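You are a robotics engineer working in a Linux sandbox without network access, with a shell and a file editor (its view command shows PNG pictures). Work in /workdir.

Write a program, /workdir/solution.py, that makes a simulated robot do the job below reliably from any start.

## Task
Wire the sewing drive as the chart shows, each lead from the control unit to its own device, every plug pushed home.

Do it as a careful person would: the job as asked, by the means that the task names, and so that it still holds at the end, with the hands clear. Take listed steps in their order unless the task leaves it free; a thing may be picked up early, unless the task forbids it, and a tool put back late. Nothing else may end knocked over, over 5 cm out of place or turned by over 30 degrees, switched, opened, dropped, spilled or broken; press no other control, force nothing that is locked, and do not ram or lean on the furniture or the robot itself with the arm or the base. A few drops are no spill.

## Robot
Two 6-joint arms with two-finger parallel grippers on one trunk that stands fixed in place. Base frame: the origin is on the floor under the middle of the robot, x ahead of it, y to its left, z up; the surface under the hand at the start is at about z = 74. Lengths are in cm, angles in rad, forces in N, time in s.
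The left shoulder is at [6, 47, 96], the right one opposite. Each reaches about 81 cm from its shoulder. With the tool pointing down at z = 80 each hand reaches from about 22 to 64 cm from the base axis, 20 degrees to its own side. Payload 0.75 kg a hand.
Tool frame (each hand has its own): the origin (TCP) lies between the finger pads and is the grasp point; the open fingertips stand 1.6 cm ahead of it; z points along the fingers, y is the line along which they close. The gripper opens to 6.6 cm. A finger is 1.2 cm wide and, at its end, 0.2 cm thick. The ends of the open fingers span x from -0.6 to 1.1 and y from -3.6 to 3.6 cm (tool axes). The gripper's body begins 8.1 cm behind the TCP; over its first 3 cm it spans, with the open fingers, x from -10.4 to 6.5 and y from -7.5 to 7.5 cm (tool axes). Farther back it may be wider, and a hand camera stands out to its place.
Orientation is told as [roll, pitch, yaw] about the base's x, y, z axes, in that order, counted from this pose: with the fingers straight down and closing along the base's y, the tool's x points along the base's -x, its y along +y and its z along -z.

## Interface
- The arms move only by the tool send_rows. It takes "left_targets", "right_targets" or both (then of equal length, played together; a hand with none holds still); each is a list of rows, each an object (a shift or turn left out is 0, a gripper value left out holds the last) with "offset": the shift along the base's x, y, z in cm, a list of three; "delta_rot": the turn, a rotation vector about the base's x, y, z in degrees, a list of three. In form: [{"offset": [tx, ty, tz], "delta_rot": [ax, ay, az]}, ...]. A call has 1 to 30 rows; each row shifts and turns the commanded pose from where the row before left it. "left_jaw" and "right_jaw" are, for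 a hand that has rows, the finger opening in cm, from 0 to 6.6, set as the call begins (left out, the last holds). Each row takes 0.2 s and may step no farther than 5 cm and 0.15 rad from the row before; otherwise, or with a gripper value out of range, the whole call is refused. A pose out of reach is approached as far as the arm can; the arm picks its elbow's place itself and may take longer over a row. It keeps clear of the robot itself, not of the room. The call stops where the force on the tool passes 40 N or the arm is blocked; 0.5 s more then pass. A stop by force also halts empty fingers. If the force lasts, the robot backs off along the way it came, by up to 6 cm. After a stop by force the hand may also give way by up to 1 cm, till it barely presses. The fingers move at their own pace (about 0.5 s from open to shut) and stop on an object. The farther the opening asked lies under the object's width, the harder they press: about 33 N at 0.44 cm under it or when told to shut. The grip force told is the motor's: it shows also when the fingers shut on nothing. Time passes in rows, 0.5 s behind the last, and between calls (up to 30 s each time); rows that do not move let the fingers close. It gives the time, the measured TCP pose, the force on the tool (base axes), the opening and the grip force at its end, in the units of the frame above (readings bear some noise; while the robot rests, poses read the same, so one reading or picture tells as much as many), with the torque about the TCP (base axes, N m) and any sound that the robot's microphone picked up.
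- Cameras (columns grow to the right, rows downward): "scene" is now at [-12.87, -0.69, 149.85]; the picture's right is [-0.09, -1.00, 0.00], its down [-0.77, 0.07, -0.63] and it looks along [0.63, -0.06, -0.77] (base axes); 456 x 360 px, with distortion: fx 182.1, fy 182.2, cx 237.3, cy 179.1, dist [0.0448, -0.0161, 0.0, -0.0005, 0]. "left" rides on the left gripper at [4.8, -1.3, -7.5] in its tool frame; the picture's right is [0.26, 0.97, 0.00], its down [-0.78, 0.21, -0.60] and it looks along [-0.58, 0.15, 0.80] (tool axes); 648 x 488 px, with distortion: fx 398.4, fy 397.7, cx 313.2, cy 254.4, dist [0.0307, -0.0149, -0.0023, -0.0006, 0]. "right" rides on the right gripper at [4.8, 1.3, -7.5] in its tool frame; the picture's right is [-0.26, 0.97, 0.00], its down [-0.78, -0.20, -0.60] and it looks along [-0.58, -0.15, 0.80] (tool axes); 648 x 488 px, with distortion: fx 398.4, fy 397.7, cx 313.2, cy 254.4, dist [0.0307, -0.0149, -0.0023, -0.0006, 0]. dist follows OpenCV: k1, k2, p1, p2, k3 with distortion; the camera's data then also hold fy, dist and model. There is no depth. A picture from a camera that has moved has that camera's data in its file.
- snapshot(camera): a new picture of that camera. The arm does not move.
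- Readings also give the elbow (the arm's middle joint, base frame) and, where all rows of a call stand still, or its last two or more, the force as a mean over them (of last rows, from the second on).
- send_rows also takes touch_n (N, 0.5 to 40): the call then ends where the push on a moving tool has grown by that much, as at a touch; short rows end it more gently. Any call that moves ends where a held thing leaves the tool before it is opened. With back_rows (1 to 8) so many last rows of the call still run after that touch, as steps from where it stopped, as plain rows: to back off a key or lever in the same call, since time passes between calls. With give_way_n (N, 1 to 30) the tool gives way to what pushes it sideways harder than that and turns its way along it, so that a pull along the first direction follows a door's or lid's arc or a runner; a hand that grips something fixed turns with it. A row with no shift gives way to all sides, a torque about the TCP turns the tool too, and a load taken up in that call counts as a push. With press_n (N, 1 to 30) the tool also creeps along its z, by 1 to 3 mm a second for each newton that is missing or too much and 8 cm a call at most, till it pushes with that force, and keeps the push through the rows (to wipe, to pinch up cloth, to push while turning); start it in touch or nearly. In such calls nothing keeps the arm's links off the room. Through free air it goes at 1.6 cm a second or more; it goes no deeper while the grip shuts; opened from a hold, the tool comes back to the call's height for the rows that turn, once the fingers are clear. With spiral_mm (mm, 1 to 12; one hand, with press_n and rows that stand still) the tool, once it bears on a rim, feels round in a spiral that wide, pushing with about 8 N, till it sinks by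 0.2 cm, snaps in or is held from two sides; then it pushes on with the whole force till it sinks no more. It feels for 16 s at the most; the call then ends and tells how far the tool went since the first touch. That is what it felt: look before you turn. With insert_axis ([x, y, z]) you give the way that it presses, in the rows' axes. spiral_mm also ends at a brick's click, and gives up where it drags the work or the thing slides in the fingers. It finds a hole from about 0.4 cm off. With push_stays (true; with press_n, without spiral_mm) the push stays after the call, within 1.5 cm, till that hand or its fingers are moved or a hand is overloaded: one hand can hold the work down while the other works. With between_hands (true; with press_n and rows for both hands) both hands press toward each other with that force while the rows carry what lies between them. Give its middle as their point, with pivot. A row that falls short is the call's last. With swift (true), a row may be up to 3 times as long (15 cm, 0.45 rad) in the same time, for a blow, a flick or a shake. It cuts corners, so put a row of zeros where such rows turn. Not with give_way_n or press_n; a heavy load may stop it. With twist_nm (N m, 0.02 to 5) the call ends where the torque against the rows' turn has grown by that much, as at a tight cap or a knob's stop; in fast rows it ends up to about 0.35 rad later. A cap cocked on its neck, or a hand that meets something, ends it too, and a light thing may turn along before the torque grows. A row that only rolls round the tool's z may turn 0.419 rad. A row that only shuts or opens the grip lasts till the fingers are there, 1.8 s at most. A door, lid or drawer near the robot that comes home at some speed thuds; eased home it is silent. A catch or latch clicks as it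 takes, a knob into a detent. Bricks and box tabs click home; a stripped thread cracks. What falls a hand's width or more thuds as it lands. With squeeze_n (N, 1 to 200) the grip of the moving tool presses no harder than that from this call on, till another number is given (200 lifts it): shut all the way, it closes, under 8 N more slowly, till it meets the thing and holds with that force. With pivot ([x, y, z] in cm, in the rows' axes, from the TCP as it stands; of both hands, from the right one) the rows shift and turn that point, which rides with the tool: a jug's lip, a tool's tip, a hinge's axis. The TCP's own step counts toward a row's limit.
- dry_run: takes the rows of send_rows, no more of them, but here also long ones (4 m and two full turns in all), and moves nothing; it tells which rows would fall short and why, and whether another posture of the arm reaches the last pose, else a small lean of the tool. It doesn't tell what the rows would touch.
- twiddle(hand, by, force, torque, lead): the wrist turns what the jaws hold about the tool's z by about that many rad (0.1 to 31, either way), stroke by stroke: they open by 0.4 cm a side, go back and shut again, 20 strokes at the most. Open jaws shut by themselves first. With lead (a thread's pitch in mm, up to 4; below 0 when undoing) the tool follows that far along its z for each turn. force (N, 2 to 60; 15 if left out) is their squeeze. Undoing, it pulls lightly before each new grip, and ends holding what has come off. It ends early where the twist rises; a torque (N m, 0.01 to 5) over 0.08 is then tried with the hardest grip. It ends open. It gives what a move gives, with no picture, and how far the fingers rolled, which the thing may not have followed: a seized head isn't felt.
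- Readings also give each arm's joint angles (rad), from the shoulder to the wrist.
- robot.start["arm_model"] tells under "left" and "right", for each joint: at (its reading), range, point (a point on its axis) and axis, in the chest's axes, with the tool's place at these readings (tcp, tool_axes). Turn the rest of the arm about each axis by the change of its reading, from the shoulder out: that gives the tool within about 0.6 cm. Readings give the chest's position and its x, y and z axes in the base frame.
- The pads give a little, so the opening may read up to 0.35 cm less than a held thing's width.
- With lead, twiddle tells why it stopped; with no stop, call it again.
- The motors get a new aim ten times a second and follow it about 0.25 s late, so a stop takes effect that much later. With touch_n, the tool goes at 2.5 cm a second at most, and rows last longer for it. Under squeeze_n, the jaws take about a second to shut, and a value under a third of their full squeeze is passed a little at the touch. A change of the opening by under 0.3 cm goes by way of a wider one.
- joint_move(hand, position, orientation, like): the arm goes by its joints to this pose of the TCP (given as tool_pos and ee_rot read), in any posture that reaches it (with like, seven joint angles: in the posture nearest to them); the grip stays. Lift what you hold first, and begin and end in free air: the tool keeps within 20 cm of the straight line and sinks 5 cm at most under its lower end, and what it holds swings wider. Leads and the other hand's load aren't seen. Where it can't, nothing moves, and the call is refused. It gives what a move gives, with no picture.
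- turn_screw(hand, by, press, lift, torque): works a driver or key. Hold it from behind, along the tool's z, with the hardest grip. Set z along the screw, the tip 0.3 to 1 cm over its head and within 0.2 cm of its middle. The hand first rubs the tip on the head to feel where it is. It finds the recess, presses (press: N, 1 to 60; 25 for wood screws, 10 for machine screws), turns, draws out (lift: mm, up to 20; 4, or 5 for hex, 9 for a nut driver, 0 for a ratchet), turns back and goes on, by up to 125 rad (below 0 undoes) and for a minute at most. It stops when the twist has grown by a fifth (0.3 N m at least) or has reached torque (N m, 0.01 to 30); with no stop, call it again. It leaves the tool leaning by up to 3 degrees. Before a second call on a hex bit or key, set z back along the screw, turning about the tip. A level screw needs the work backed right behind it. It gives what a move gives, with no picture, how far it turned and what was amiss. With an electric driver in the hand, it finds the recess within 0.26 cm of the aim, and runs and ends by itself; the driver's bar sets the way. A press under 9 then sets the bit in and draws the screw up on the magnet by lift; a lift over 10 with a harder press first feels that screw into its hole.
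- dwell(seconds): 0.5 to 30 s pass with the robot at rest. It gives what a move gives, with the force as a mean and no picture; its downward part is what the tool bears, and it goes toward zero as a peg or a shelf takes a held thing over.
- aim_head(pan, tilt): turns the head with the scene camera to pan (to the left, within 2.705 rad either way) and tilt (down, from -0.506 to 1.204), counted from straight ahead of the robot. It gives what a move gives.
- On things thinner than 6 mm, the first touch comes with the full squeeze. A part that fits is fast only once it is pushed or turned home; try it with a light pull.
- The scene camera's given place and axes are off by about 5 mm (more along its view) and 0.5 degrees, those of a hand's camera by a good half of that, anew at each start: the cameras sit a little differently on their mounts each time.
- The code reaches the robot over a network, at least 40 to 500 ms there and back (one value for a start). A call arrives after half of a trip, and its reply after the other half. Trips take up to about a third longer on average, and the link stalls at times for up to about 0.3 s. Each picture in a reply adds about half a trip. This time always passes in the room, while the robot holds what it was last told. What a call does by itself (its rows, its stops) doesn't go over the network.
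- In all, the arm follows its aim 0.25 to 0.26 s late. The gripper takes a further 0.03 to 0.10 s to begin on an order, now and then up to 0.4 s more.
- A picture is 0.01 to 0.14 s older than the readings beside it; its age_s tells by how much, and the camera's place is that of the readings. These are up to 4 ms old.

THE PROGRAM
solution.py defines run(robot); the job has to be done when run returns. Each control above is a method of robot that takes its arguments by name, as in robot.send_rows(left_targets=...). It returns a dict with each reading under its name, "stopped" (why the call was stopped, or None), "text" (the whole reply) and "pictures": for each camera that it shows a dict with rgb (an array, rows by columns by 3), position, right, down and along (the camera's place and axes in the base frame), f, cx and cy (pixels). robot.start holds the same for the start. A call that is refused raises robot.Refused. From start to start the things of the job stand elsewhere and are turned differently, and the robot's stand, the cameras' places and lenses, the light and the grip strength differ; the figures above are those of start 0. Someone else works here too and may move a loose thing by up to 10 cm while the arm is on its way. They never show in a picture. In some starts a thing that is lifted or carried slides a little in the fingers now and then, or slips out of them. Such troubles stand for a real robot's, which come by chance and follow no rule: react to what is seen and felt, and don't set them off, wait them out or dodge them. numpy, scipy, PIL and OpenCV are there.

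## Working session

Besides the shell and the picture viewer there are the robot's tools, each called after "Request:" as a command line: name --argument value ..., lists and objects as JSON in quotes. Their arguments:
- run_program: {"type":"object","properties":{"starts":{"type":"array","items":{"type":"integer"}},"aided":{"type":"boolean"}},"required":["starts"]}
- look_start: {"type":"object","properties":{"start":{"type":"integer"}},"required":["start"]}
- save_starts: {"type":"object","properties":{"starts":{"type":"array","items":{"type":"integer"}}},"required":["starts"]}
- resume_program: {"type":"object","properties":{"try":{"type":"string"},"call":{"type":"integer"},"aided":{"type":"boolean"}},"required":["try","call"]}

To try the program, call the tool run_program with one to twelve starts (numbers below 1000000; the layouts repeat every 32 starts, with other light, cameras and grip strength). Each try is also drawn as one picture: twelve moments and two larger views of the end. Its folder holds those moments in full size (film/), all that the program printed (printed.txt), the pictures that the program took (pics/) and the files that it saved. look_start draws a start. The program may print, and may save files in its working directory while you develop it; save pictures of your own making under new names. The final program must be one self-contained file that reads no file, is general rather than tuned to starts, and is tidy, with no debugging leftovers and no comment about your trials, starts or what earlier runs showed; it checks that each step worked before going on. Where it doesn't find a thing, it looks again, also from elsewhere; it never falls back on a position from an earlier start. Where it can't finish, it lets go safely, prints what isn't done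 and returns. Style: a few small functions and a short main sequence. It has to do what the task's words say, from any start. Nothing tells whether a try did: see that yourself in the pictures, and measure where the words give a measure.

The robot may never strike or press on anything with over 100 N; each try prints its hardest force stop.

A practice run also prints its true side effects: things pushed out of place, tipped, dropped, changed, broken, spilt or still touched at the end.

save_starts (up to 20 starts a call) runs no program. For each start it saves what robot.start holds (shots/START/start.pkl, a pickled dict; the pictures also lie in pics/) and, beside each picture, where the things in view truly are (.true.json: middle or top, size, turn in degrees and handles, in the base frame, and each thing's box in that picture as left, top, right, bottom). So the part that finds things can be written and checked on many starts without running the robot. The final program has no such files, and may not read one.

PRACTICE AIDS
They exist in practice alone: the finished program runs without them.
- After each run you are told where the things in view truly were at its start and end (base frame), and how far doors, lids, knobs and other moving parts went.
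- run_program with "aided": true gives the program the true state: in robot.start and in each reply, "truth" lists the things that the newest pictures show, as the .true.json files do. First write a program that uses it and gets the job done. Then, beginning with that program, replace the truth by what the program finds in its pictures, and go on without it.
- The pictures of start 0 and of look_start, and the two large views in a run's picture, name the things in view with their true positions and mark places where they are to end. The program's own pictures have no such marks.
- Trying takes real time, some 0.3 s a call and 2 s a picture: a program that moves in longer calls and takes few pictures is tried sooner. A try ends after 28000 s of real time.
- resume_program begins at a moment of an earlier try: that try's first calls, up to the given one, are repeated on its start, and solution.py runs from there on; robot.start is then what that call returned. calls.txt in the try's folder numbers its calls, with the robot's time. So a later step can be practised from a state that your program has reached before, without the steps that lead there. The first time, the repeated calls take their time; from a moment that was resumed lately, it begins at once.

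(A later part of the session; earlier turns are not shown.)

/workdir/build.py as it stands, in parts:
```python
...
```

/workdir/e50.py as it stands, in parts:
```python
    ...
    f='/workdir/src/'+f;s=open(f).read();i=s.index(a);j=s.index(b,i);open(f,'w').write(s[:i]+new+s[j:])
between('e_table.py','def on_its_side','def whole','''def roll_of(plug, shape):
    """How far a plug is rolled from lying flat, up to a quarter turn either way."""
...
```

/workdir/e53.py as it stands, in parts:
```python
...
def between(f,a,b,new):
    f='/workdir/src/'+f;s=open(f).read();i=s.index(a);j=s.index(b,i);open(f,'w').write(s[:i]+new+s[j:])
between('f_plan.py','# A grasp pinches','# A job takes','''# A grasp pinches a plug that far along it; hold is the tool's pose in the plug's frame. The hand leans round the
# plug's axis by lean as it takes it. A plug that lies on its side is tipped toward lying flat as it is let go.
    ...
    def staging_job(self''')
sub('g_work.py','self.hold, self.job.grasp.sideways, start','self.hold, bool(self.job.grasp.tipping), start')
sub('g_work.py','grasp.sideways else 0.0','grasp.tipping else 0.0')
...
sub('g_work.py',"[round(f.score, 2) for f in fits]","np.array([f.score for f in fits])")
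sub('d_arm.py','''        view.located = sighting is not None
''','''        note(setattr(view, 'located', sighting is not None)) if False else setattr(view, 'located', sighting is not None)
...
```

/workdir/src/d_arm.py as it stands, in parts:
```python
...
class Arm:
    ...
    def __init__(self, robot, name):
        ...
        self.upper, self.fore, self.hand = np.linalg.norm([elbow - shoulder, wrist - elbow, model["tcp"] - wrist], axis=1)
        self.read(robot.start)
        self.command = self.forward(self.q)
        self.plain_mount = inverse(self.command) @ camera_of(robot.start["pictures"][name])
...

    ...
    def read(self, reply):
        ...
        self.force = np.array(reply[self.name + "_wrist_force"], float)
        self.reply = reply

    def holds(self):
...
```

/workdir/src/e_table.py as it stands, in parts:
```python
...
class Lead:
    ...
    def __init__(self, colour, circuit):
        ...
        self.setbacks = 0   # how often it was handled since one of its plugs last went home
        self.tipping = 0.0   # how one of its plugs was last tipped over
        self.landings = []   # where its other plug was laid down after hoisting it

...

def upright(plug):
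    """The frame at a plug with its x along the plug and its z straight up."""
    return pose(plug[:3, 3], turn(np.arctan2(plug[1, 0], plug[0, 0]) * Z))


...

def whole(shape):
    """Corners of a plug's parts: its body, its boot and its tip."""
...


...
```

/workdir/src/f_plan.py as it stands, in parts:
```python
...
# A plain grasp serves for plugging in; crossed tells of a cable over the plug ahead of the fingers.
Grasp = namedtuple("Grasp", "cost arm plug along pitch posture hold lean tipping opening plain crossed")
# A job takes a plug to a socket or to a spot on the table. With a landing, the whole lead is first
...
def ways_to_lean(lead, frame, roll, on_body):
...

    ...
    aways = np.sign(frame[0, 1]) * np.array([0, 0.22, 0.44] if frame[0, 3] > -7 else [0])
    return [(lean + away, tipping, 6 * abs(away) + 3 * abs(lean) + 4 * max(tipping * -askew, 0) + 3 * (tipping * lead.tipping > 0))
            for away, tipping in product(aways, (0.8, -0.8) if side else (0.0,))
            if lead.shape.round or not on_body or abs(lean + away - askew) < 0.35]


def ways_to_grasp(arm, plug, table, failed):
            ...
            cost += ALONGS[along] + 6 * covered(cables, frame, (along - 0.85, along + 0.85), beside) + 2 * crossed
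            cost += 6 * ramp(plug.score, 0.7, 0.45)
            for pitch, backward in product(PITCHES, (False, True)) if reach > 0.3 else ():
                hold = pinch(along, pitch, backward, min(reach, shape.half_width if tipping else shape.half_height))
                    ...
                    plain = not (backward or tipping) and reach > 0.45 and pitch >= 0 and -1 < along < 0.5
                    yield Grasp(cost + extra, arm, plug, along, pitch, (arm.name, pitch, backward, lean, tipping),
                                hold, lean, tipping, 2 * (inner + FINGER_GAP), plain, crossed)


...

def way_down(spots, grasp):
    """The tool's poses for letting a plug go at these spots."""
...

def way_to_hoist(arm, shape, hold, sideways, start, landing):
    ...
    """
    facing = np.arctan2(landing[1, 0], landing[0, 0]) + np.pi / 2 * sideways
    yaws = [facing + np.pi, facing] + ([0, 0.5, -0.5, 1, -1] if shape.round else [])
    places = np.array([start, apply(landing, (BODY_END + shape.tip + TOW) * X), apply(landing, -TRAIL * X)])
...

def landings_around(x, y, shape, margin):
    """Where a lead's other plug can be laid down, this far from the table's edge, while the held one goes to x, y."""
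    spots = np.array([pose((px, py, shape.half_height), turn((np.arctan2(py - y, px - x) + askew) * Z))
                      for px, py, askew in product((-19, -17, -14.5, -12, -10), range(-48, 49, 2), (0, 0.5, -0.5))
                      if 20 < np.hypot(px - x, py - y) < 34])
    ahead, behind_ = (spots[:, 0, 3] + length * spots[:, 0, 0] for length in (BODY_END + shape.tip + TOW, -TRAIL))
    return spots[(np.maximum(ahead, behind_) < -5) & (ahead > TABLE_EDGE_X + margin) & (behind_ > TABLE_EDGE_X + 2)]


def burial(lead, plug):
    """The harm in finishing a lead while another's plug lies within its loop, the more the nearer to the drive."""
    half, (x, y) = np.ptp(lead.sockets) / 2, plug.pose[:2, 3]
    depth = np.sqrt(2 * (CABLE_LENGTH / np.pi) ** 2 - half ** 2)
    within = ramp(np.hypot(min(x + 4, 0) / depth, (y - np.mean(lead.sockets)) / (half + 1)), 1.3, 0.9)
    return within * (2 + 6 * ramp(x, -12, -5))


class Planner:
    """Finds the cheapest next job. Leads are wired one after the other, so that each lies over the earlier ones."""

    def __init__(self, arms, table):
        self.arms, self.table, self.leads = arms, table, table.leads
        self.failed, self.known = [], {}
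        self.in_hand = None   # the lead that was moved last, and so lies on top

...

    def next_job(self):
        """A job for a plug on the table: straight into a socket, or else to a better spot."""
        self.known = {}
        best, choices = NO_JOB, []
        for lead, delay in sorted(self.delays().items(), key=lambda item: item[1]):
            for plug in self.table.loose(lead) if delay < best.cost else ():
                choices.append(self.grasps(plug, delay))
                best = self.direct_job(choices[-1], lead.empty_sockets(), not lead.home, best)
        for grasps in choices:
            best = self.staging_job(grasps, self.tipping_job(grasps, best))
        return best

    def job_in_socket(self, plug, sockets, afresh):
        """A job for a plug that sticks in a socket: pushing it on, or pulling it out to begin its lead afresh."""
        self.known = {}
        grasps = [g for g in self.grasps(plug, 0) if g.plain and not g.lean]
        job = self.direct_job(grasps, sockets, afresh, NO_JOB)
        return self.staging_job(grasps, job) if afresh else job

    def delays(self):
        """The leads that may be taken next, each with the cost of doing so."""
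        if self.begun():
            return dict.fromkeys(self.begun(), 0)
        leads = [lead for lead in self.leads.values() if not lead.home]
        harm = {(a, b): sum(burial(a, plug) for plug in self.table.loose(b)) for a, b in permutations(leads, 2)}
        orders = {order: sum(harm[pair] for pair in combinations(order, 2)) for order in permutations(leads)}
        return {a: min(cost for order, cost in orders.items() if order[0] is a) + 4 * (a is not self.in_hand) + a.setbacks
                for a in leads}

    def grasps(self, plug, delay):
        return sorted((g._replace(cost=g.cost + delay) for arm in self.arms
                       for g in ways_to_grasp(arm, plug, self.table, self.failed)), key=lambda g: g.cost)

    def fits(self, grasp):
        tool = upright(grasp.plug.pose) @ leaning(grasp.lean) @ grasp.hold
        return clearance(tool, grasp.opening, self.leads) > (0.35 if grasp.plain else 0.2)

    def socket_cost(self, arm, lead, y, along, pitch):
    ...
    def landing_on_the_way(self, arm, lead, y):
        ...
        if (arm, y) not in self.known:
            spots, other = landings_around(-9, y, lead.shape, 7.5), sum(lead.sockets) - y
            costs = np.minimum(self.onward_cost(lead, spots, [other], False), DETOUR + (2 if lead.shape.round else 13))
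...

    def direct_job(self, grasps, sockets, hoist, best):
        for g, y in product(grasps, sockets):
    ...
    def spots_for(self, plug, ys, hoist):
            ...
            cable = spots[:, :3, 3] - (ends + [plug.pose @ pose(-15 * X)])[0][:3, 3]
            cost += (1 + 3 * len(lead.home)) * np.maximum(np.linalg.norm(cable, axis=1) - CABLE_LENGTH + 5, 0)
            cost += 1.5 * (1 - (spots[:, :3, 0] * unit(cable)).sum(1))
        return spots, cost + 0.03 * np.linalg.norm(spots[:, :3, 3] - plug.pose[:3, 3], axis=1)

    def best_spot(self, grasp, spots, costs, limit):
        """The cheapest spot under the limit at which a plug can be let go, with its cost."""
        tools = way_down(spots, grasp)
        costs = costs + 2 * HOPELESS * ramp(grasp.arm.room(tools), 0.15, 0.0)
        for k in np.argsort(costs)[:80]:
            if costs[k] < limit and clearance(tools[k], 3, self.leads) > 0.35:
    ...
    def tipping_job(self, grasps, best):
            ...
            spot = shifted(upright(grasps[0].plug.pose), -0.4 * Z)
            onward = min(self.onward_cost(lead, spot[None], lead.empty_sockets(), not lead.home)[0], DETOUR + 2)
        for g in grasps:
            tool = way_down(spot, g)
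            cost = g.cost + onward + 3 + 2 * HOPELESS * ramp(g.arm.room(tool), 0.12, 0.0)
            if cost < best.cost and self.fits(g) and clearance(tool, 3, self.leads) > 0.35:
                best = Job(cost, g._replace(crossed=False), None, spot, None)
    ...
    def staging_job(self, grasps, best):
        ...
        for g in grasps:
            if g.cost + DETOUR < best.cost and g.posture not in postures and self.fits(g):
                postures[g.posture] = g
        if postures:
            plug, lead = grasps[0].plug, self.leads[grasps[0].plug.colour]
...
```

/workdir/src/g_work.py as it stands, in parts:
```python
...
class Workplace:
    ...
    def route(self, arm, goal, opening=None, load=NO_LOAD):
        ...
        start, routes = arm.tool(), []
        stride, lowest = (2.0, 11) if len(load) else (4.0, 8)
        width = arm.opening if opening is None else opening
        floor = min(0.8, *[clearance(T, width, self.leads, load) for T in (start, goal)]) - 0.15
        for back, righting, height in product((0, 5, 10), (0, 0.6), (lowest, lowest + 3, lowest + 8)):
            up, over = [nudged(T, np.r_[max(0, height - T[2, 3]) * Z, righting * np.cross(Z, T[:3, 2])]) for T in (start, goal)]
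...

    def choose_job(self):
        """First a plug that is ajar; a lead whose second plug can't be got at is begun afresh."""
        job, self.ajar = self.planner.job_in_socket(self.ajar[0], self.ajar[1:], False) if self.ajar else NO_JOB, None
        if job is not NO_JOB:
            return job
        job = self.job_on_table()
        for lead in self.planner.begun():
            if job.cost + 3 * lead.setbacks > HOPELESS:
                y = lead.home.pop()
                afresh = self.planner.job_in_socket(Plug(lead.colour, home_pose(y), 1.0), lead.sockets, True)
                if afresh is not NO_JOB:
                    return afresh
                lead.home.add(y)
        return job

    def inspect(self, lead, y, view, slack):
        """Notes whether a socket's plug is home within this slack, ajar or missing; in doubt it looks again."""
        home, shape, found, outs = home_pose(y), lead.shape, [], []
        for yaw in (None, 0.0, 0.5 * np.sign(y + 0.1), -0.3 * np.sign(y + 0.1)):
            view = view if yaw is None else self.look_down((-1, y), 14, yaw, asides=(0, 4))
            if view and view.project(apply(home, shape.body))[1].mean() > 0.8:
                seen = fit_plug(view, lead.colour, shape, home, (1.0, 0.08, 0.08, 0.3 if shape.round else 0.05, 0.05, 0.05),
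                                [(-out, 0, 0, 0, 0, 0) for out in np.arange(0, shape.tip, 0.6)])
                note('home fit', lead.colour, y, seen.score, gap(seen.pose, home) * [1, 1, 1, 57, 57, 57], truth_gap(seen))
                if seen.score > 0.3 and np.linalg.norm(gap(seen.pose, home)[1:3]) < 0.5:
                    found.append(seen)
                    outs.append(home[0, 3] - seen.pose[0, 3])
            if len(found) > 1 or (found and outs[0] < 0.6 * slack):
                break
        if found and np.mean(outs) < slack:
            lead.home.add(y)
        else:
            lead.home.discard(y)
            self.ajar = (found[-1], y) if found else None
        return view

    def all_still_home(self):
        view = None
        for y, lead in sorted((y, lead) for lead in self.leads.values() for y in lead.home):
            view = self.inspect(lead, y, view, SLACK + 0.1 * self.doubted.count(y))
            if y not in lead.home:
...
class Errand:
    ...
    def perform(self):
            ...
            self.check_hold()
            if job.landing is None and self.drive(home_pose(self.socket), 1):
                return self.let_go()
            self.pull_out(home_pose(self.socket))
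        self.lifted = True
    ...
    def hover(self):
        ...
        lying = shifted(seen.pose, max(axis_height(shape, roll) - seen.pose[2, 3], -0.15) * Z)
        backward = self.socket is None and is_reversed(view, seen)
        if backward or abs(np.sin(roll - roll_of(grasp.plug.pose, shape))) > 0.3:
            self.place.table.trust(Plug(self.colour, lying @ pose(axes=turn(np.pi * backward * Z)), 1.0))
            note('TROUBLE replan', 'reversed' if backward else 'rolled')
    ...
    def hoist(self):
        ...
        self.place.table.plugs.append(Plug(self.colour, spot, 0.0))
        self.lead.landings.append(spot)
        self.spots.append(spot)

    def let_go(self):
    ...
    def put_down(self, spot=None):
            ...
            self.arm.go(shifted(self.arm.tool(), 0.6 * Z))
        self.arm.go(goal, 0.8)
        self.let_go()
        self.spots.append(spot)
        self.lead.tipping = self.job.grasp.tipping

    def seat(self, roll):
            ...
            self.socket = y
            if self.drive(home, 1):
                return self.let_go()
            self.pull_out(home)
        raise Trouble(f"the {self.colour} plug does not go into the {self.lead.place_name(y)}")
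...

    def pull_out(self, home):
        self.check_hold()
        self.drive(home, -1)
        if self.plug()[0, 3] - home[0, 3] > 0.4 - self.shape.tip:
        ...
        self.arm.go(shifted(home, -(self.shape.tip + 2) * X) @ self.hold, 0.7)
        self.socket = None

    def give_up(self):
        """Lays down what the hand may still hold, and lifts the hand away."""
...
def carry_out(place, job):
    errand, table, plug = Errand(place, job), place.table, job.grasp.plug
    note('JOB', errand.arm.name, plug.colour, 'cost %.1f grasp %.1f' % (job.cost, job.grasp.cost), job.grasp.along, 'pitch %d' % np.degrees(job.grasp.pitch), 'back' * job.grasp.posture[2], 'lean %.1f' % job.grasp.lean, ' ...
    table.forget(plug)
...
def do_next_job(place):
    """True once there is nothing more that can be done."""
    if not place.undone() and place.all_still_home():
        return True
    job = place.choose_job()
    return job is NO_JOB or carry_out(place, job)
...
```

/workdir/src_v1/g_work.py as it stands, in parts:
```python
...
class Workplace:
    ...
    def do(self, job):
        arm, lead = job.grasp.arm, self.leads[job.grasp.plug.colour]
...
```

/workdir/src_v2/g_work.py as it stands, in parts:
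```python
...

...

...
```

```bash
cd /workdir; rm -rf src_v6; cp -r src src_v6; cat ed.py; sed -n 1,12p e53.py; cat > e60.py <<'EOF'
from ed import sub
def between(f,a,b,new):
    p='/workdir/src/'+f;s=open(p).read();i=s.index(a);j=s.index(b,i);open(p,'w').write(s[:i]+new+s[j:])
# --- leads
sub('e_table.py','''        self.tipping = 0.0   # how one of its plugs was last tipped over
''','''        self.tippings = []   # the ways in which its plugs were tipped over since it last hung free
        self.bent = None   # the pose of a flat plug whose cable may have taken a bend that rolls it over
''')
sub('e_table.py','''def upright(plug):
    """The frame at a plug with its x along the plug and its z straight up."""
    return pose(plug[:3, 3], turn(np.arctan2(plug[1, 0], plug[0, 0]) * Z))
''','''def heading(plugs):
    return np.arctan2(plugs[..., 1, 0], plugs[..., 0, 0])


def upright(plug):
    """The frame at a plug with its x along the plug and its z straight up."""
    return pose(plug[:3, 3], turn(heading(plug) * Z))
''')
# --- planner
sub('f_plan.py','''    return [(lean + away, tipping, 6 * abs(away) + 3 * abs(lean) + 4 * max(tipping * -askew, 0) + 3 * (tipping * lead.tipping > 0))
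            for away, tipping in product(aways, (0.8, -0.8) if side else (0.0,))
''','''    tippings = {way: 4 * max(way * -askew, 0) + sum(2 + 4 * (way == old) for old in lead.tippings) for way in (0.8, -0.8)}
    return [(lean + away, tipping, cost + 6 * abs(away) + 3 * abs(lean))
            for away, (tipping, cost) in product(aways, tippings.items() if side else [(0.0, 0)])
''')
sub('f_plan.py','''            cost += 6 * ramp(plug.score, 0.7, 0.45)
''','''            cost += 4 * covered(cables, frame, (along - 0.85, along + 0.85), (0, inner)) + 6 * ramp(plug.score, 0.7, 0.45)
''')
sub('f_plan.py','''    facing = np.arctan2(landing[1, 0], landing[0, 0]) + np.pi / 2 * sideways
''','''    facing = heading(landing) + np.pi / 2 * sideways
''')
between('f_plan.py','def landings_around','def burial','''def landings_around(x, y, shape, margin):
    """Where a lead's other plug can be laid down, this far from the table's edge, while the held one goes to x, y.

    With them come their costs for lying so near that much of the cable is slack.
    """
    spots = np.array([pose((px, py, shape.half_height), turn((np.arctan2(py - y, px - x) + askew) * Z))
                      for px, py, askew in product((-19, -17, -14.5, -12, -10), range(-48, 49, 2), (0, 0.5, -0.5))
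                      if 12 < np.hypot(px - x, py - y) < 34])
    ahead, behind_ = (spots[:, 0, 3] + length * spots[:, 0, 0] for length in (BODY_END + shape.tip + TOW, -TRAIL))
    spots = spots[(np.maximum(ahead, behind_) < -5) & (ahead > TABLE_EDGE_X + margin) & (behind_ > TABLE_EDGE_X + 2)]
    return spots, 4 * ramp(np.linalg.norm(spots[:, :2, 3] - (x, y), axis=1), 20, 12)


def winding(arm, plugs, backward, y):
    """In turns, the wrist's angle at these plugs less the angle through which a cable from socket y curves to them.

    Where a move changes this, it twists the cable, which then coils up or rolls its plug over.
    """
    away = plugs[..., :3, 3] - apply(arm.base(), arm.shoulder)
    waist, curve = np.arctan2(away[..., 1], away[..., 0]), np.pi + 1.5 * np.arctan2(y - plugs[..., 1, 3], -plugs[..., 0, 3])
    return (waist + wrap(heading(plugs) + np.pi * backward - waist) - curve - wrap(heading(plugs) - curve)) / (2 * np.pi)


''')
between('f_plan.py','    def next_job','    def delays','''    def next_job(self):
        """A job for a plug on the table. What a lead costs after the grasp counts little, since that is due in any order."""
        self.known, best, least = {}, NO_JOB, np.inf
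        for lead, delay in sorted(self.delays().items(), key=lambda item: item[1]):
            job = self.job_for(lead) if delay < least else NO_JOB
            if job is not NO_JOB and delay + 0.7 * job.grasp.cost + 0.3 * job.cost < least:
                best, least = job, delay + 0.7 * job.grasp.cost + 0.3 * job.cost
        return best

    def job_for(self, lead):
        """Straight into a socket, or else to a better spot. A plug with a bent cable goes first, lest it has to be landed."""
        best, choices = NO_JOB, []
        plugs = sorted(self.table.loose(lead), key=lambda plug: 0 if lead.bent is None else apart(plug.pose, lead.bent))
        for plug, reluctance in zip(plugs, (0, 0 if lead.bent is None else 10)):
            choices.append(self.grasps(plug, reluctance))
            best = self.direct_job(choices[-1], lead.empty_sockets(), not lead.home, best)
        for grasps in choices:
            best = self.staging_job(grasps, self.tipping_job(grasps, best) if lead.home else best)
        return best

    def grasps_in_socket(self, plug):
        self.known = {}
        return [g for g in self.grasps(plug, 0) if g.plain and not g.lean and self.fits(g)]

    def job_for_ajar(self, plug, y):
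        return self.direct_job(self.grasps_in_socket(plug), [y], False, NO_JOB)

    def job_afresh(self, lead, y):
        """Pulls a lead's plug out of socket y, to hoist the lead by it or, if tipping has failed, by the other one."""
        grasps = self.grasps_in_socket(Plug(lead.colour, home_pose(y), 1.0))
        if grasps and lead.tippings:
            return Job(grasps[0].cost, grasps[0], None, self.refuge(grasps[0], home_pose(y)), None)
        return self.staging_job(grasps, self.direct_job(grasps, lead.sockets, True, NO_JOB))

''')
sub('f_plan.py','''    def grasps(self, plug, delay):
        return sorted((g._replace(cost=g.cost + delay) for arm''','''    def grasps(self, plug, extra):
        return sorted((g._replace(cost=g.cost + extra) for arm''')
between('f_plan.py','            spots, other = landings_around','    def direct_job','''            (spots, costs), other = landings_around(-9, y, lead.shape, 7.5), sum(lead.sockets) - y
            costs += np.minimum(self.onward_cost(lead, spots, [other], False), DETOUR + (2 if lead.shape.round else 13))
            self.known[arm, y] = self.best_landing(arm, lead, spots, costs + 3 * ((spots[:, 1, 3] - y) * (other - y) < 0), False)
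        return self.known[arm, y]

    def landing_behind(self, grasp, spot):
        """The cost and the landing for a lead whose held plug is put down at this spot."""
        lead = self.leads[grasp.plug.colour]
        spots, costs = landings_around(*spot[:2, 3], lead.shape, 10)
        return self.best_landing(grasp.arm, lead, spots, 2 * costs + 1 + spots[:, :3, 0] @ spot[:3, 0], bool(grasp.tipping))

''')
sub('f_plan.py','''            cost += (1 + 3 * len(lead.home)) * np.maximum(np.linalg.norm(cable, axis=1) - CABLE_LENGTH + 5, 0)
''','''            slack = CABLE_LENGTH - np.linalg.norm(cable, axis=1)
            cost += np.maximum(5 - slack, 0) + len(lead.home) * 0.06 * np.maximum(18 - slack, 0) ** 2
''')
sub('f_plan.py','''    def best_spot(self, grasp, spots, costs, limit):
        """The cheapest spot under the limit at which a plug can be let go, with its cost."""
        tools = way_down(spots, grasp)
        costs = costs + 2 * HOPELESS * ramp(grasp.arm.room(tools), 0.15, 0.0)
''','''    def twist_cost(self, grasp, spots):
        """For the turns that a begun lead is twisted by at each of these spots, and after going on from there."""
        lead = self.leads[grasp.plug.colour]
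        if not lead.home:
            return 0
        (first,), (y,) = lead.home, lead.empty_sockets()
        arm = min(self.arms, key=lambda arm: min(self.socket_cost(arm, lead, y, -0.55, pitch) for pitch in PITCHES[2:]))
        twist = winding(grasp.arm, spots, grasp.backward, first) - winding(grasp.arm, grasp.plug.pose, grasp.backward, first)
        return 2.5 * (np.abs(twist) + np.abs(twist + winding(arm, home_pose(y), False, first) - winding(arm, spots, False, first)))

    def best_spot(self, grasp, spots, costs, limit):
        """The cheapest spot under the limit at which a plug can be let go, with its cost."""
        tools = way_down(spots, grasp)
        costs = costs + self.twist_cost(grasp, spots) + 2 * HOPELESS * ramp(grasp.arm.room(tools), 0.15, 0.0)
''')
sub('f_plan.py','along pitch posture hold lean','along pitch backward hold lean')
sub('f_plan.py','''                    yield Grasp(cost + extra, arm, plug, along, pitch, (arm.name, pitch, backward, lean, tipping),
                                hold, lean, tipping, 2 * (inner + FINGER_GAP), plain, crossed)
''','''                    yield Grasp(cost + extra, arm, plug, along, pitch, backward, hold, lean, tipping,
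                                2 * (inner + FINGER_GAP), plain, crossed)
''')
sub('f_plan.py','''            if g.cost + DETOUR < best.cost and g.posture not in postures and self.fits(g):
                postures[g.posture] = g
''','''            posture = g.arm, g.pitch, g.backward, g.lean, g.tipping
            if g.cost + DETOUR < best.cost and posture not in postures and self.fits(g):
                postures[posture] = g
''')
sub('f_plan.py','''            cost = g.cost + onward + 3 + 2 * HOPELESS * ramp(g.arm.room(tool), 0.12, 0.0)
''','''            room = g.arm.room(np.array(line(way_to_take(g, g.plug.pose), tool, 1.0))).min()
            cost = g.cost + onward + 3 + 2 * HOPELESS * ramp(room, 0.12, 0.0)
''')
sub('f_plan.py','''lead.empty_sockets(), not lead.home)[0], DETOUR + 2)''','''lead.empty_sockets(), False)[0], DETOUR + 2)''')
sub('f_plan.py','''        tool = upright(grasp.plug.pose) @ leaning(grasp.lean) @ grasp.hold
        return clearance(tool, grasp.opening, self.leads) > (0.35 if grasp.plain else 0.2)
''','''        return clearance(way_to_take(grasp, grasp.plug.pose), grasp.opening, self.leads) > (0.35 if grasp.plain else 0.2)
''')
sub('f_plan.py','''def way_down(spots, grasp):''','''def way_to_take(grasp, lying):
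    return upright(lying) @ leaning(grasp.lean) @ grasp.hold


def way_down(spots, grasp):''')
# --- work
sub('g_work.py',"job.grasp.posture[2]","job.grasp.backward")
sub('g_work.py','''        stride, lowest = (2.0, 11) if len(load) else (4.0, 8)
''','''        stride, heights = (2.0, (11, 14, 19)) if len(load) else (4.0, (13, 10, 17, 8))
''')
sub('g_work.py','(0, 0.6), (lowest, lowest + 3, lowest + 8)):','(0, 0.6), heights):')
between('g_work.py','        job, self.ajar = self.planner.job_in_socket','        if job is not NO_JOB','''        job, self.ajar = self.planner.job_for_ajar(*self.ajar) if self.ajar else NO_JOB, None
''')
sub('g_work.py','''self.planner.job_in_socket(Plug(lead.colour, home_pose(y), 1.0), lead.sockets, True)''','''self.planner.job_afresh(lead, y)''')
sub('g_work.py','''            if job.landing is None and self.drive(home_pose(self.socket), 1):
                return self.let_go()
''','''            if job.landing is None and job.spot is None and self.push_home(home_pose(self.socket)):
                return self.let_go()
''')
sub('g_work.py','''            if self.drive(home, 1):
                return self.let_go()
''','''            if self.push_home(home):
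                return self.let_go()
''')
sub('g_work.py','''    def pull_out(self, home):
        self.check_hold()
''','''    def push_home(self, home):
        """True if the plug is felt to latch, or is seen to be all the way in after the push has failed."""
        if not self.drive(home, 1):
            self.check_hold()
            self.latched = self.plug()[0, 3] - home[0, 3] > -0.12
        return self.latched

    def pull_out(self, home):
''')
sub('g_work.py','''        self.lead.landings.append(spot)
''','''        self.lead.landings.append(spot)
        self.lead.tippings, self.lead.bent = [], None if self.shape.round else self.job.spot
''')
sub('g_work.py','''        self.lead.tipping = self.job.grasp.tipping
''','''        if self.job.grasp.tipping:
            self.lead.tippings.append(self.job.grasp.tipping)
            self.lead.bent = spot
''')
sub('g_work.py','''        self.arm.go(goal, 0.8)
        self.let_go()
''','''        self.arm.go(goal, 0.8)
        self.let_go()
''')
sub('g_work.py','''        backward = self.socket is None and is_reversed(view, seen)
''','''        backward = self.socket is None and is_reversed(view, seen)
        self.lead.bent = lying if abs(roll) > 0.5 else self.lead.bent
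''')
EOF
python e60.py && python build.py && grep -n "job_in_socket\|\.tipping\b" src/*.py | cut -c1-120
```

```text
def sub(f,a,b):
    f='/workdir/src/'+f if '/' not in f else f
    s=open(f).read();assert s.count(a)==1,(f,a,s.count(a));open(f,'w').write(s.replace(a,b))
from ed import sub
def between(f,a,b,new):
    f='/workdir/src/'+f;s=open(f).read();i=s.index(a);j=s.index(b,i);open(f,'w').write(s[:i]+new+s[j:])
between('f_plan.py','# A grasp pinches','# A job takes','''# A grasp pinches a plug that far along it; hold is the tool's pose in the plug's frame. The hand leans round the
# plug's axis by lean as it takes it. A plug that lies on its side is tipped toward lying flat as it is let go.
# A plain grasp serves for plugging in; crossed tells of a cable over the plug ahead of the fingers.
Grasp = namedtuple("Grasp", "cost arm plug along pitch posture hold lean tipping opening plain crossed")
''')
between('f_plan.py','def ways_to_lean','def way_into','''def ways_to_lean(lead, frame, roll, on_body):
    """Ways to take a plug that is rolled like this: lean, tipping and their cost.

    The closing fingers square up a body that is a little askew. Next to the drive, the hand may lean away from it.
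1761 lines, longest 133
src/f_plan.py:110:    return spots @ pose((0.3 + abs(grasp.tipping)) * Z) @ leaning(grasp.tipping) @ grasp.hold
src/f_plan.py:273:        return self.best_landing(grasp.arm, lead, spots, 2 * costs + 1 + spots[:, :3, 0] @ spot[:3, 0]
src/f_plan.py:323:        grasps = [g for g in grasps if g.tipping]
src/f_plan.py:340:            posture = g.arm, g.pitch, g.backward, g.lean, g.tipping
src/g_work.py:288:        if not -0.4 < arm.opening - grasp.opening + 2 * FINGER_GAP < (0.15 if shape.round or grasp.tip
src/g_work.py:326:            way = way_to_hoist(arm, self.shape, self.hold, bool(self.job.grasp.tipping), start, spot)
src/g_work.py:363:        if self.job.grasp.tipping:
src/g_work.py:364:            self.lead.tippings.append(self.job.grasp.tipping)
src/g_work.py:444:    note('JOB', errand.arm.name, plug.colour, 'cost %.1f grasp %.1f' % (job.cost, job.grasp.cost), job
```

```bash
cd /workdir; cat > e61.py <<'EOF'
from ed import sub
def between(f,a,b,new):
    p='/workdir/src/'+f;s=open(p).read();i=s.index(a);j=s.index(b,i);open(p,'w').write(s[:i]+new+s[j:])
sub('e_table.py','''        self.bent = None   # the pose of a flat plug whose cable may have taken a bend that rolls it over
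''','''        self.bent = None   # the pose of a flat plug that a lasting bend in its cable rolls over
''')
sub('g_work.py','''        self.lead.tippings, self.lead.bent = [], None if self.shape.round else self.job.spot
''','''        self.lead.tippings, self.lead.bent = [], None
''')
sub('f_plan.py','(0, 0 if lead.bent is None else 10)','(0, 0 if lead.bent is None else 14)')
sub('f_plan.py','''sum(2 + 4 * (way == old) for old in lead.tippings) for way''','''sum(2 + 4 * (way == old) for old in lead.tippings if lead.home)
                for way''')
between('g_work.py','    def choose_job','    def all_still_home','''    def choose_job(self):
        """First a plug that is ajar; a lead whose second plug can't be got at is begun afresh."""
        job, self.ajar = self.planner.job_for_ajar(*self.ajar) if self.ajar else NO_JOB, None
        if job.cost < HOPELESS:
            return job
        job = self.job_on_table()
        for lead in self.planner.begun():
            if job.cost + 3 * lead.setbacks > HOPELESS:
                y = lead.home.pop()
                afresh = self.planner.job_afresh(lead, y)
                if afresh is not NO_JOB:
                    lead.setbacks = 0
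                    return afresh
                lead.home.add(y)
        return job

    def inspect(self, lead, y, view, slack):
        """Notes whether a socket's plug is home within this slack, ajar or missing; in doubt it looks again."""
        home, found, outs = home_pose(y), [], []
        for yaw in (None, 0.0, 0.5 * np.sign(y + 0.1), -0.3 * np.sign(y + 0.1)):
            view = view if yaw is None else self.look_down((-1, y), 14, yaw, asides=(0, 4))
            seen = view and plug_in_socket(view, lead, y)
            if seen:
                found.append(seen)
                outs.append(home[0, 3] - seen.pose[0, 3] + max(0, np.linalg.norm(seen.pose[1:3, 0]) - 0.12) * 5)
            if len(found) > 1 or (found and outs[0] < 0.6 * slack):
                break
        if found and np.mean(outs) < slack:
            lead.home.add(y)
        else:
            lead.home.discard(y)
            self.ajar = (found[-1], y) if found else None
        return view

    def heard_a_pop(self):
        heard = any(arm.popped for arm in self.arms)
        for arm in self.arms:
            arm.popped = False
        return heard

''')
sub('e_table.py','''def whole(shape):''','''def plug_in_socket(view, lead, y):
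    """The plug that sticks in a socket, straight or else pulled askew; None if this picture shows none."""
    home, shape = home_pose(y), lead.shape
    if view.project(apply(home, shape.body))[1].mean() < 0.8:
        return None
    seen = fit_plug(view, lead.colour, shape, home, (1.0, 0.08, 0.08, 0.3 if shape.round else 0.05, 0.05, 0.05),
                    [(-out, 0, 0, 0, 0, 0) for out in np.arange(0, shape.tip, 0.6)])
    note('home fit', lead.colour, y, seen.score, gap(seen.pose, home) * [1, 1, 1, 57, 57, 57], truth_gap(seen))
    if seen.score > 0.3 and np.linalg.norm(gap(seen.pose, home)[1:3]) < 0.5:
        return seen
    askew = [home @ pose(BODY_END * X, turn(np.array(tilt))) @ pose(-(BODY_END + 0.3) * X)
             for tilt in ((0, 0, 0.25), (0, 0, -0.25), (0, -0.25, 0), (0, 0.25, 0))]
    seen = max((fit_plug(view, lead.colour, shape, T, (0.4, 0.2, 0.2, 0.1, 0.12, 0.12)) for T in askew), key=lambda p: p.score)
    note('askew fit', lead.colour, y, seen.score, gap(seen.pose, home) * [1, 1, 1, 57, 57, 57], truth_gap(seen))
    return seen if seen.score > 0.6 and seen.pose[2, 3] > SOCKET_Z - 0.7 else None


def whole(shape):''')
sub('d_arm.py','''        self.read(robot.start)
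''','''        self.popped = False   # whether a plug was heard to come out of its socket
        self.read(robot.start)
''')
sub('d_arm.py','''        self.reply = reply
''','''        self.reply, self.popped = reply, self.popped or "pop" in reply.get("text", "")
''')
sub('g_work.py','''        self.socket = None

    def give_up''','''        self.socket, self.arm.popped = None, False

    def give_up''')
sub('g_work.py','''    if not place.undone() and place.all_still_home():
        return True
''','''    if (place.heard_a_pop() or not place.undone()) and place.all_still_home() and not place.undone():
        return True
''')
sub('f_plan.py','''        return self.direct_job(self.grasps_in_socket(plug), [y], False, NO_JOB)
''','''        job = self.direct_job(self.grasps_in_socket(plug), [y], False, NO_JOB)
        return job._replace(cost=job.cost + 2 * self.leads[plug.colour].setbacks)
''')
EOF
python e61.py && python build.py; cat shots.py | head -30; sed -i 's/tipping=getattr(l,"tipping",0)/tippings=getattr(l,"tippings",[]),bent=getattr(l,"bent",None)/' t21.py; python - <<'EOF'
import pickle,glob
s=pickle.load(open(glob.glob('/workdir/shots/*/start.pkl')[0],'rb'))
print(list(s.keys()), 'pop' in s.get('text',''))
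EOF
```

```text
1784 lines, longest 133
"""shots.py run 'sel' cols scale : sel = list of call numbers or lo-hi"""
from devtools import *
from grid import grid
import glob,os
def folder(r): return sorted(glob.glob('/workdir/runs/*/'),key=os.path.getmtime)[-1] if r=='.' else glob.glob('/workdir/runs/'+r+'*/')[0]
def shot(d,n):
    s=pickle.load(open(d+'shots/%04d.pkl'%n,'rb'));s['pic']['rgb']=cv2.imdecode(s['pic']['rgb'],1);return s
def numbers(d,sel):
    al=[int(os.path.basename(f)[:4]) for f in sorted(glob.glob(d+'shots/*.pkl'))];out=[]
    for p in sel.split(','):
        lo,hi=(p.split('-')*2)[:2];out+=[n for n in al if int(lo)<=n<=int(hi)]
    return out
if __name__=='__main__':
    d=folder(sys.argv[1]);ims=[]
    for n in numbers(d,sys.argv[2]):
        s=shot(d,n);im=s['pic']['rgb'][::-1,::-1,::-1].copy();cv2.putText(im,'%d %s'%(n,s['name'][0]),(5,35),0,1.2,(255,255,0),2);ims.append(im)
    grid(ims,int(sys.argv[3]),'/workdir/v/a.png',flip=False,scale=float(sys.argv[4]))
['stopped', 'text', 't', 'left_tool_pos', 'left_ee_rot', 'left_wrist_force', 'left_moment', 'left_width', 'left_grip_force', 'left_joint angles', 'left_elbow', 'right_tool_pos', 'right_ee_rot', 'right_wrist_force', 'right_moment', 'right_width', 'right_grip_force', 'right_joint angles', 'right_elbow', 'chest position', 'chest axes', 'pictures', 'arm_model'] False
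```

```bash
cd /workdir; cat > t45.py <<'EOF'
from t21 import *
L.truth_gap=lambda p:''
def view_of(s):
    v=L.View(s['pic'],s['camera'],s['mount'],s['opening'],4);v.shares=L.colour_shares(v.rgb,s['wood']);return v
res=[]
for run,sel in (('026_start14','733-741'),('026_start15','1223-1330'),('026_start8','500-545'),('026_start2','30-200')):
    d=folder(run);p=load(run)
    for n in numbers(d,sel):
        s=shot(d,n)
        if s['tool'][2,3]<7 or s['bench'] is None: continue
        v=view_of(s)
        for lead in p.leads.values():
            for y in lead.sockets:
                seen=L.plug_in_socket(v,lead,y)
                if seen:
                    c=[L.apply(L.inverse(s['bench']),t['centre']) for t in s['truth'] if t['name']==lead.colour+' plug']
                    ok=any(abs(q[1]-y)<1.5 and abs(q[2]-3.2)<.6 and q[0]>-4 for q in c)
                    tilt=np.linalg.norm(seen.pose[1:3,0]);res.append((ok,tilt))
                    if not ok or tilt>0.07: print(run,n,lead.colour,y,'TRUE' if ok else 'FALSE','%.2f'%seen.score,L.gap(seen.pose,L.home_pose(y))*[1,1,1,57,57,57])
print(len(res))
EOF
time python t45.py
```

```text
026_start14 733 red 22.5 TRUE 0.94 [-0.27 -0.56  0.06 -0.87  0.   13.3 ]
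026_start14 735 red 22.5 TRUE 0.86 [-0.23 -0.54 -0.01  0.15  2.04 13.75]
026_start14 737 red 22.5 TRUE 0.88 [-0.27 -0.48  0.06 -0.06 -0.65 13.27]
026_start14 741 red 22.5 TRUE 0.89 [-0.25 -0.4  -0.04  0.42  2.99 14.17]
70
real	0m41.689s
user	0m39.336s
sys	0m2.440s
```

```bash
cd /workdir; ls -d runs/02[126]_start* | tr '\n' ' '; (timeout 560 python t21.py 026_start2 026_start8 026_start15 026_start14 > /tmp/dry1.txt 2>&1 &) ; timeout 400 python t21.py 026_start0 026_start6 026_start10 026_start13 > /tmp/dry2.txt 2>&1; sleep 20; cat /tmp/dry1.txt | cut -c1-100
```

```text
runs/021_start0 runs/021_start1 runs/021_start10 runs/021_start3 runs/021_start4 runs/021_start6 runs/021_start7 runs/021_start9 runs/022_start11 runs/022_start12 runs/022_start2 runs/022_start3 runs/022_start5 runs/022_start7 runs/022_start8 runs/022_start9 runs/026_start0 runs/026_start10 runs/026_start13 runs/026_start14 runs/026_start15 runs/026_start2 runs/026_start6 runs/026_start8 026_start2 base [-51.52  -3.26 -73.75]
  2s l red 9.7 g0.4 a-0.1 p28 (-10.6 -9.1 y109) spot (-12.0 8.7 y-120) land (-12.0 42.0 y61)
  7s l green 12.6 g0.1 a-0.1 p20 (-18.9 38.3 y70) spot (-12.0 2.7 y59) land (-19.0 22.0 y81)
  1s r green 3.2 g0.1 a-0.1 p28 (-12.0 2.7 y59) to -4.2 land (-17.0 -32.0 y-77)
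  0s r green 0.3 g0.1 a-0.1 p20 (-17.0 -32.0 y-77) to -30.5
  2s l blue 20.9 g1.6 a-0.1 p40 (-5.5 15.3 y-69) to 0.0 land (-17.0 12.0 y95)
  0s r blue 9.4 g8.1 a-0.1 p40 (-17.0 12.0 y95) to -20.0
  4s l red 1.3 g0.3 a-0.1 p35 (-12.0 42.0 y61) to 4.2 land (-17.0 24.0 y83)
  0s l red 0.4 g0.3 a-0.1 p10 (-17.0 24.0 y83) to 22.5
  3s r yellow 12.2 g1.6 a-0.1 p35 (-6.0 -38.1 y-90) spot (-13.5 10.7 y59) land (-10.0 -12.0 y-81)
  1s l yellow 0.9 g0.1 a-0.1 p20 (-13.5 10.7 y59) to 8.4 land (-12.0 42.0 y95)
  0s l yellow 0.6 g0.1 a-0.1 p20 (-12.0 42.0 y95) to 37.0
  1s r white 1.9 g0.3 a-0.1 p35 (-21.4 7.1 y100) to -8.4 land (-17.0 -40.0 y-75)
  0s r white 0.7 g0.1 a-0.1 p28 (-17.0 -40.0 y-75) to -39.5
none []
026_start8 base [-51.93  -3.01 -74.25]
  1s l blue 17.9 g0.3 a-0.1 p35 (-6.4 12.0 y-90) to 0.0 land (-14.5 12.0 y85)
  0s r blue 4.6 g3.3 a-0.6 p40 (-14.5 12.0 y85) to -20.0
  4s r red 9.2 g0.1 a-0.1 p28 (-10.5 -9.6 y80) spot (-13.5 5.0 y29) land (-14.5 -28.0 y-91)
  1s l red 1.3 g0.3 a-0.1 p35 (-13.5 5.0 y29) to 4.2 land (-17.0 24.0 y83)
  0s l red 0.3 g0.3 a-0.1 p10 (-17.0 24.0 y83) to 22.5
  3s r yellow 9.9 g0.5 a-0.1 p20 (-9.6 -22.8 y-60) spot (-10.5 -5.0 y-59) land (-14.5 -30.0 y-99)
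  1s l yellow 0.9 g0.1 a-0.1 p20 (-10.5 -5.0 y-59) to 8.4 land (-17.0 32.0 y80)
  0s l yellow 0.6 g0.1 a-0.1 p20 (-17.0 32.0 y80) to 37.0
  13s l green 14.0 g0.1 a-0.1 p28 (-13.3 43.8 y100) spot (-13.5 -11.0 y-30) land (-10.0 16.0 y82)
  3s r green 3.3 g0.1 a-0.1 p28 (-13.5 -11.0 y-30) to -4.2 land (-17.0 -36.0 y-75)
  0s r green 0.3 g0.1 a-0.1 p20 (-17.0 -36.0 y-75) to -30.5
  2s r white 11.3 g9.6 a-0.1 p40 (-24.0 13.2 y109) to -8.4 land (-14.5 -40.0 y-71)
  0s r white 0.7 g0.1 a-0.1 p28 (-14.5 -40.0 y-71) to -39.5
none []
026_start15 base [-46.8   12.35 -74.13]
  6s r yellow 13.0 g0.1 a-0.1 p28 (-9.3 -35.5 y-69) to 8.4 land (-17.0 -24.0 y-75)
  1s r yellow 12.4 g0.1 a-0.1 p20 (-17.0 -24.0 y-75) spot (-18.0 4.4 y-90)
  0s l yellow 0.3 g0.1 a-0.1 p20 (-18.0 4.4 y-90) to 37.0
  6s r white 1.0 g0.3 a-0.1 p10 (-10.9 2.9 y70) to -8.4 land (-14.5 -38.0 y-100)
  0s r white 0.6 g0.1 a-0.1 p20 (-14.5 -38.0 y-100) to -39.5
  6s r blue 9.1 g0.3 a-0.1 p10 (-19.5 12.9 y-109) spot (-18.0 12.4 y-59) land (-17.0 -8.0 y-87)
  5s r blue 1.0 g0.9 a-0.6 p0 (-17.0 -8.0 y-87) to -20.0 land (-17.0 4.0 y108)
  0s r blue 0.1 g0.1 a-0.1 p20 (-17.0 4.0 y108) to 0.0
  8s l green 10.0 g0.1 a-0.1 p20 (-7.6 38.9 y90) spot (-9.0 16.4 y59) land (-14.5 44.0 y101)
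  6s r green 1.3 g0.1 a-0.1 p20 (-9.0 16.4 y59) to -4.2 land (-17.0 -36.0 y-104)
  0s r green 0.6 g0.1 a-0.1 p20 (-17.0 -36.0 y-104) to -30.5
  6s r red 22.3 g12.6 a-0.9 p20 (-6.0 -9.9 y90) to 4.2 land (-17.0 14.0 y100)
  0s l red 2.3 g2.3 a-0.1 p10 (-17.0 14.0 y100) to 22.5
none []
026_start14 base [-49.32   6.85 -74.11]
  10s l blue 10.9 g0.1 a-0.1 p20 (-11.7 18.3 y-90) spot (-13.5 12.9 y59) land (-12.0 46.0 y58)
  1s r blue 2.6 g0.1 a-0.1 p20 (-13.5 12.9 y59) to 0.0 land (-14.5 -26.0 y-101)
  0s r blue 1.1 g1.1 a-0.6 p0 (-14.5 -26.0 y-101) to -20.0
  16s l green 10.2 g0.1 a-0.1 p20 (-18.1 32.1 y80) spot (-15.0 12.9 y59) land (-17.0 46.0 y93)
  2s r green 1.6 g0.1 a-0.1 p20 (-15.0 12.9 y59) to -4.2 land (-14.5 -34.0 y-100)
  0s r green 0.6 g0.1 a-0.1 p20 (-14.5 -34.0 y-100) to -30.5
  22s r white 2.2 g0.1 a-0.1 p20 (-11.4 4.7 y100) to -8.4 land (-14.5 -34.0 y-102)
  0s r white 0.9 g0.1 a-0.1 p20 (-14.5 -34.0 y-102) to -39.5
  19s r yellow 14.3 g0.9 a-0.6 p20 (-7.2 -41.2 y-90) spot (-18.0 2.9 y-90) land (-10.0 -24.0 y-73)
  2s l yellow 2.0 g0.1 a-0.1 p28 (-18.0 2.9 y-90) to 8.4 land (-17.0 40.0 y75)
  0s l yellow 0.5 g0.1 a-0.1 p20 (-17.0 40.0 y75) to 37.0
  4s r red 16.8 g2.5 a-0.9 p20 (-19.3 -20.2 y90) spot (-18.0 0.9 y-59) land (-10.0 -24.0 y-100)
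  1s l red 3.6 g0.1 a-0.1 p20 (-18.0 0.9 y-59) to 22.5 land (-17.0 4.0 y-84)
  0s r red 3.4 g1.9 a-0.1 p20 (-17.0 4.0 y-84) to 4.2
none []
```

```bash
cd /workdir; python - <<'EOF'
from ed import sub
sub('f_plan.py','4 * (a is not self.in_hand)','8 * (a is not self.in_hand)')
EOF
awk '{ if ($0 ~ /spot/ || $4+0>8 || $0 ~ /base|none/) print }' /tmp/dry2.txt | cut -c1-100; python build.py; cat stub.py; cp stub.py solution.py
```

```text
026_start0 base [-48.63   7.03 -74.09]
  1s r blue 9.0 g0.1 a-0.1 p28 (-5.4 12.0 y-120) spot (-12.0 5.0 y150) land (-19.0 -14.0 y-81)
  8s r yellow 11.9 g0.1 a-0.1 p28 (-7.5 -29.1 y-100) spot (-13.5 5.0 y-30) land (-10.0 -26.0 y-83)
  6s l green 10.5 g0.1 a-0.1 p20 (-19.3 44.3 y100) spot (-18.0 13.0 y90) land (-12.0 46.0 y79)
  2s r red 15.3 g0.1 a-0.1 p28 (-22.0 -23.2 y119) spot (-16.5 3.0 y-59) land (-17.0 -30.0 y-90)
none []
026_start6 base [-52.56   2.21 -74.21]
  1s l blue 11.9 g0.1 a-0.1 p28 (-8.8 20.1 y-90) spot (-18.0 -7.8 y-30) land (-12.0 16.0 y104)
  8s r yellow 11.2 g0.1 a-0.1 p20 (-8.1 -28.0 y-90) spot (-15.0 6.2 y0) land (-10.0 -26.0 y-81)
  9s r red 13.1 g0.1 a-0.1 p28 (-20.2 -25.8 y90) spot (-18.0 12.2 y29) land (-14.5 -8.0 y-80)
  5s l green 11.6 g0.1 a-0.1 p20 (-20.4 26.0 y80) spot (-18.0 0.2 y0) land (-17.0 34.0 y88)
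none []
026_start10 base [-51.12   2.27 -74.2 ]
  9s l blue 13.0 g0.1 a-0.1 p20 (-14.1 15.2 y-80) spot (-15.0 8.3 y29) land (-12.0 42.0 y56)
  7s r yellow 11.3 g0.1 a-0.1 p20 (-9.7 -24.9 y-109) spot (-18.0 4.3 y0) land (-10.0 -28.0 y-76)
  8s r red 14.3 g0.1 a-0.1 p20 (-19.0 -25.9 y100) spot (-18.0 0.3 y-59) land (-10.0 -26.0 y-101)
  4s l green 12.0 g0.1 a-0.1 p20 (-17.7 40.2 y109) spot (-18.0 0.3 y0) land (-17.0 34.0 y88)
none []
026_start13 base [-47.65  -2.89 -74.22]
  4s r red 10.1 g0.3 a-0.1 p10 (-7.3 -9.4 y59) spot (-9.0 -8.9 y-59) land (-10.0 -42.0 y-63)
  8s l blue 14.1 g0.6 a-0.1 p0 (-7.0 17.6 y-50) spot (-18.0 -4.9 y150) land (-10.0 14.0 y67)
  7s r yellow 10.0 g0.1 a-0.1 p20 (-14.5 -31.3 y-109) spot (-9.0 -8.9 y-59) land (-14.5 -30.0 y-104)
  6s l green 12.7 g0.1 a-0.1 p20 (-18.9 46.1 y109) spot (-18.0 1.1 y90) land (-17.0 34.0 y88)
none []
1784 lines, longest 133
import os
os.environ['OPENBLAS_NUM_THREADS']='1'
import sys; sys.path.insert(0,'/workdir')
from devrun import run
```

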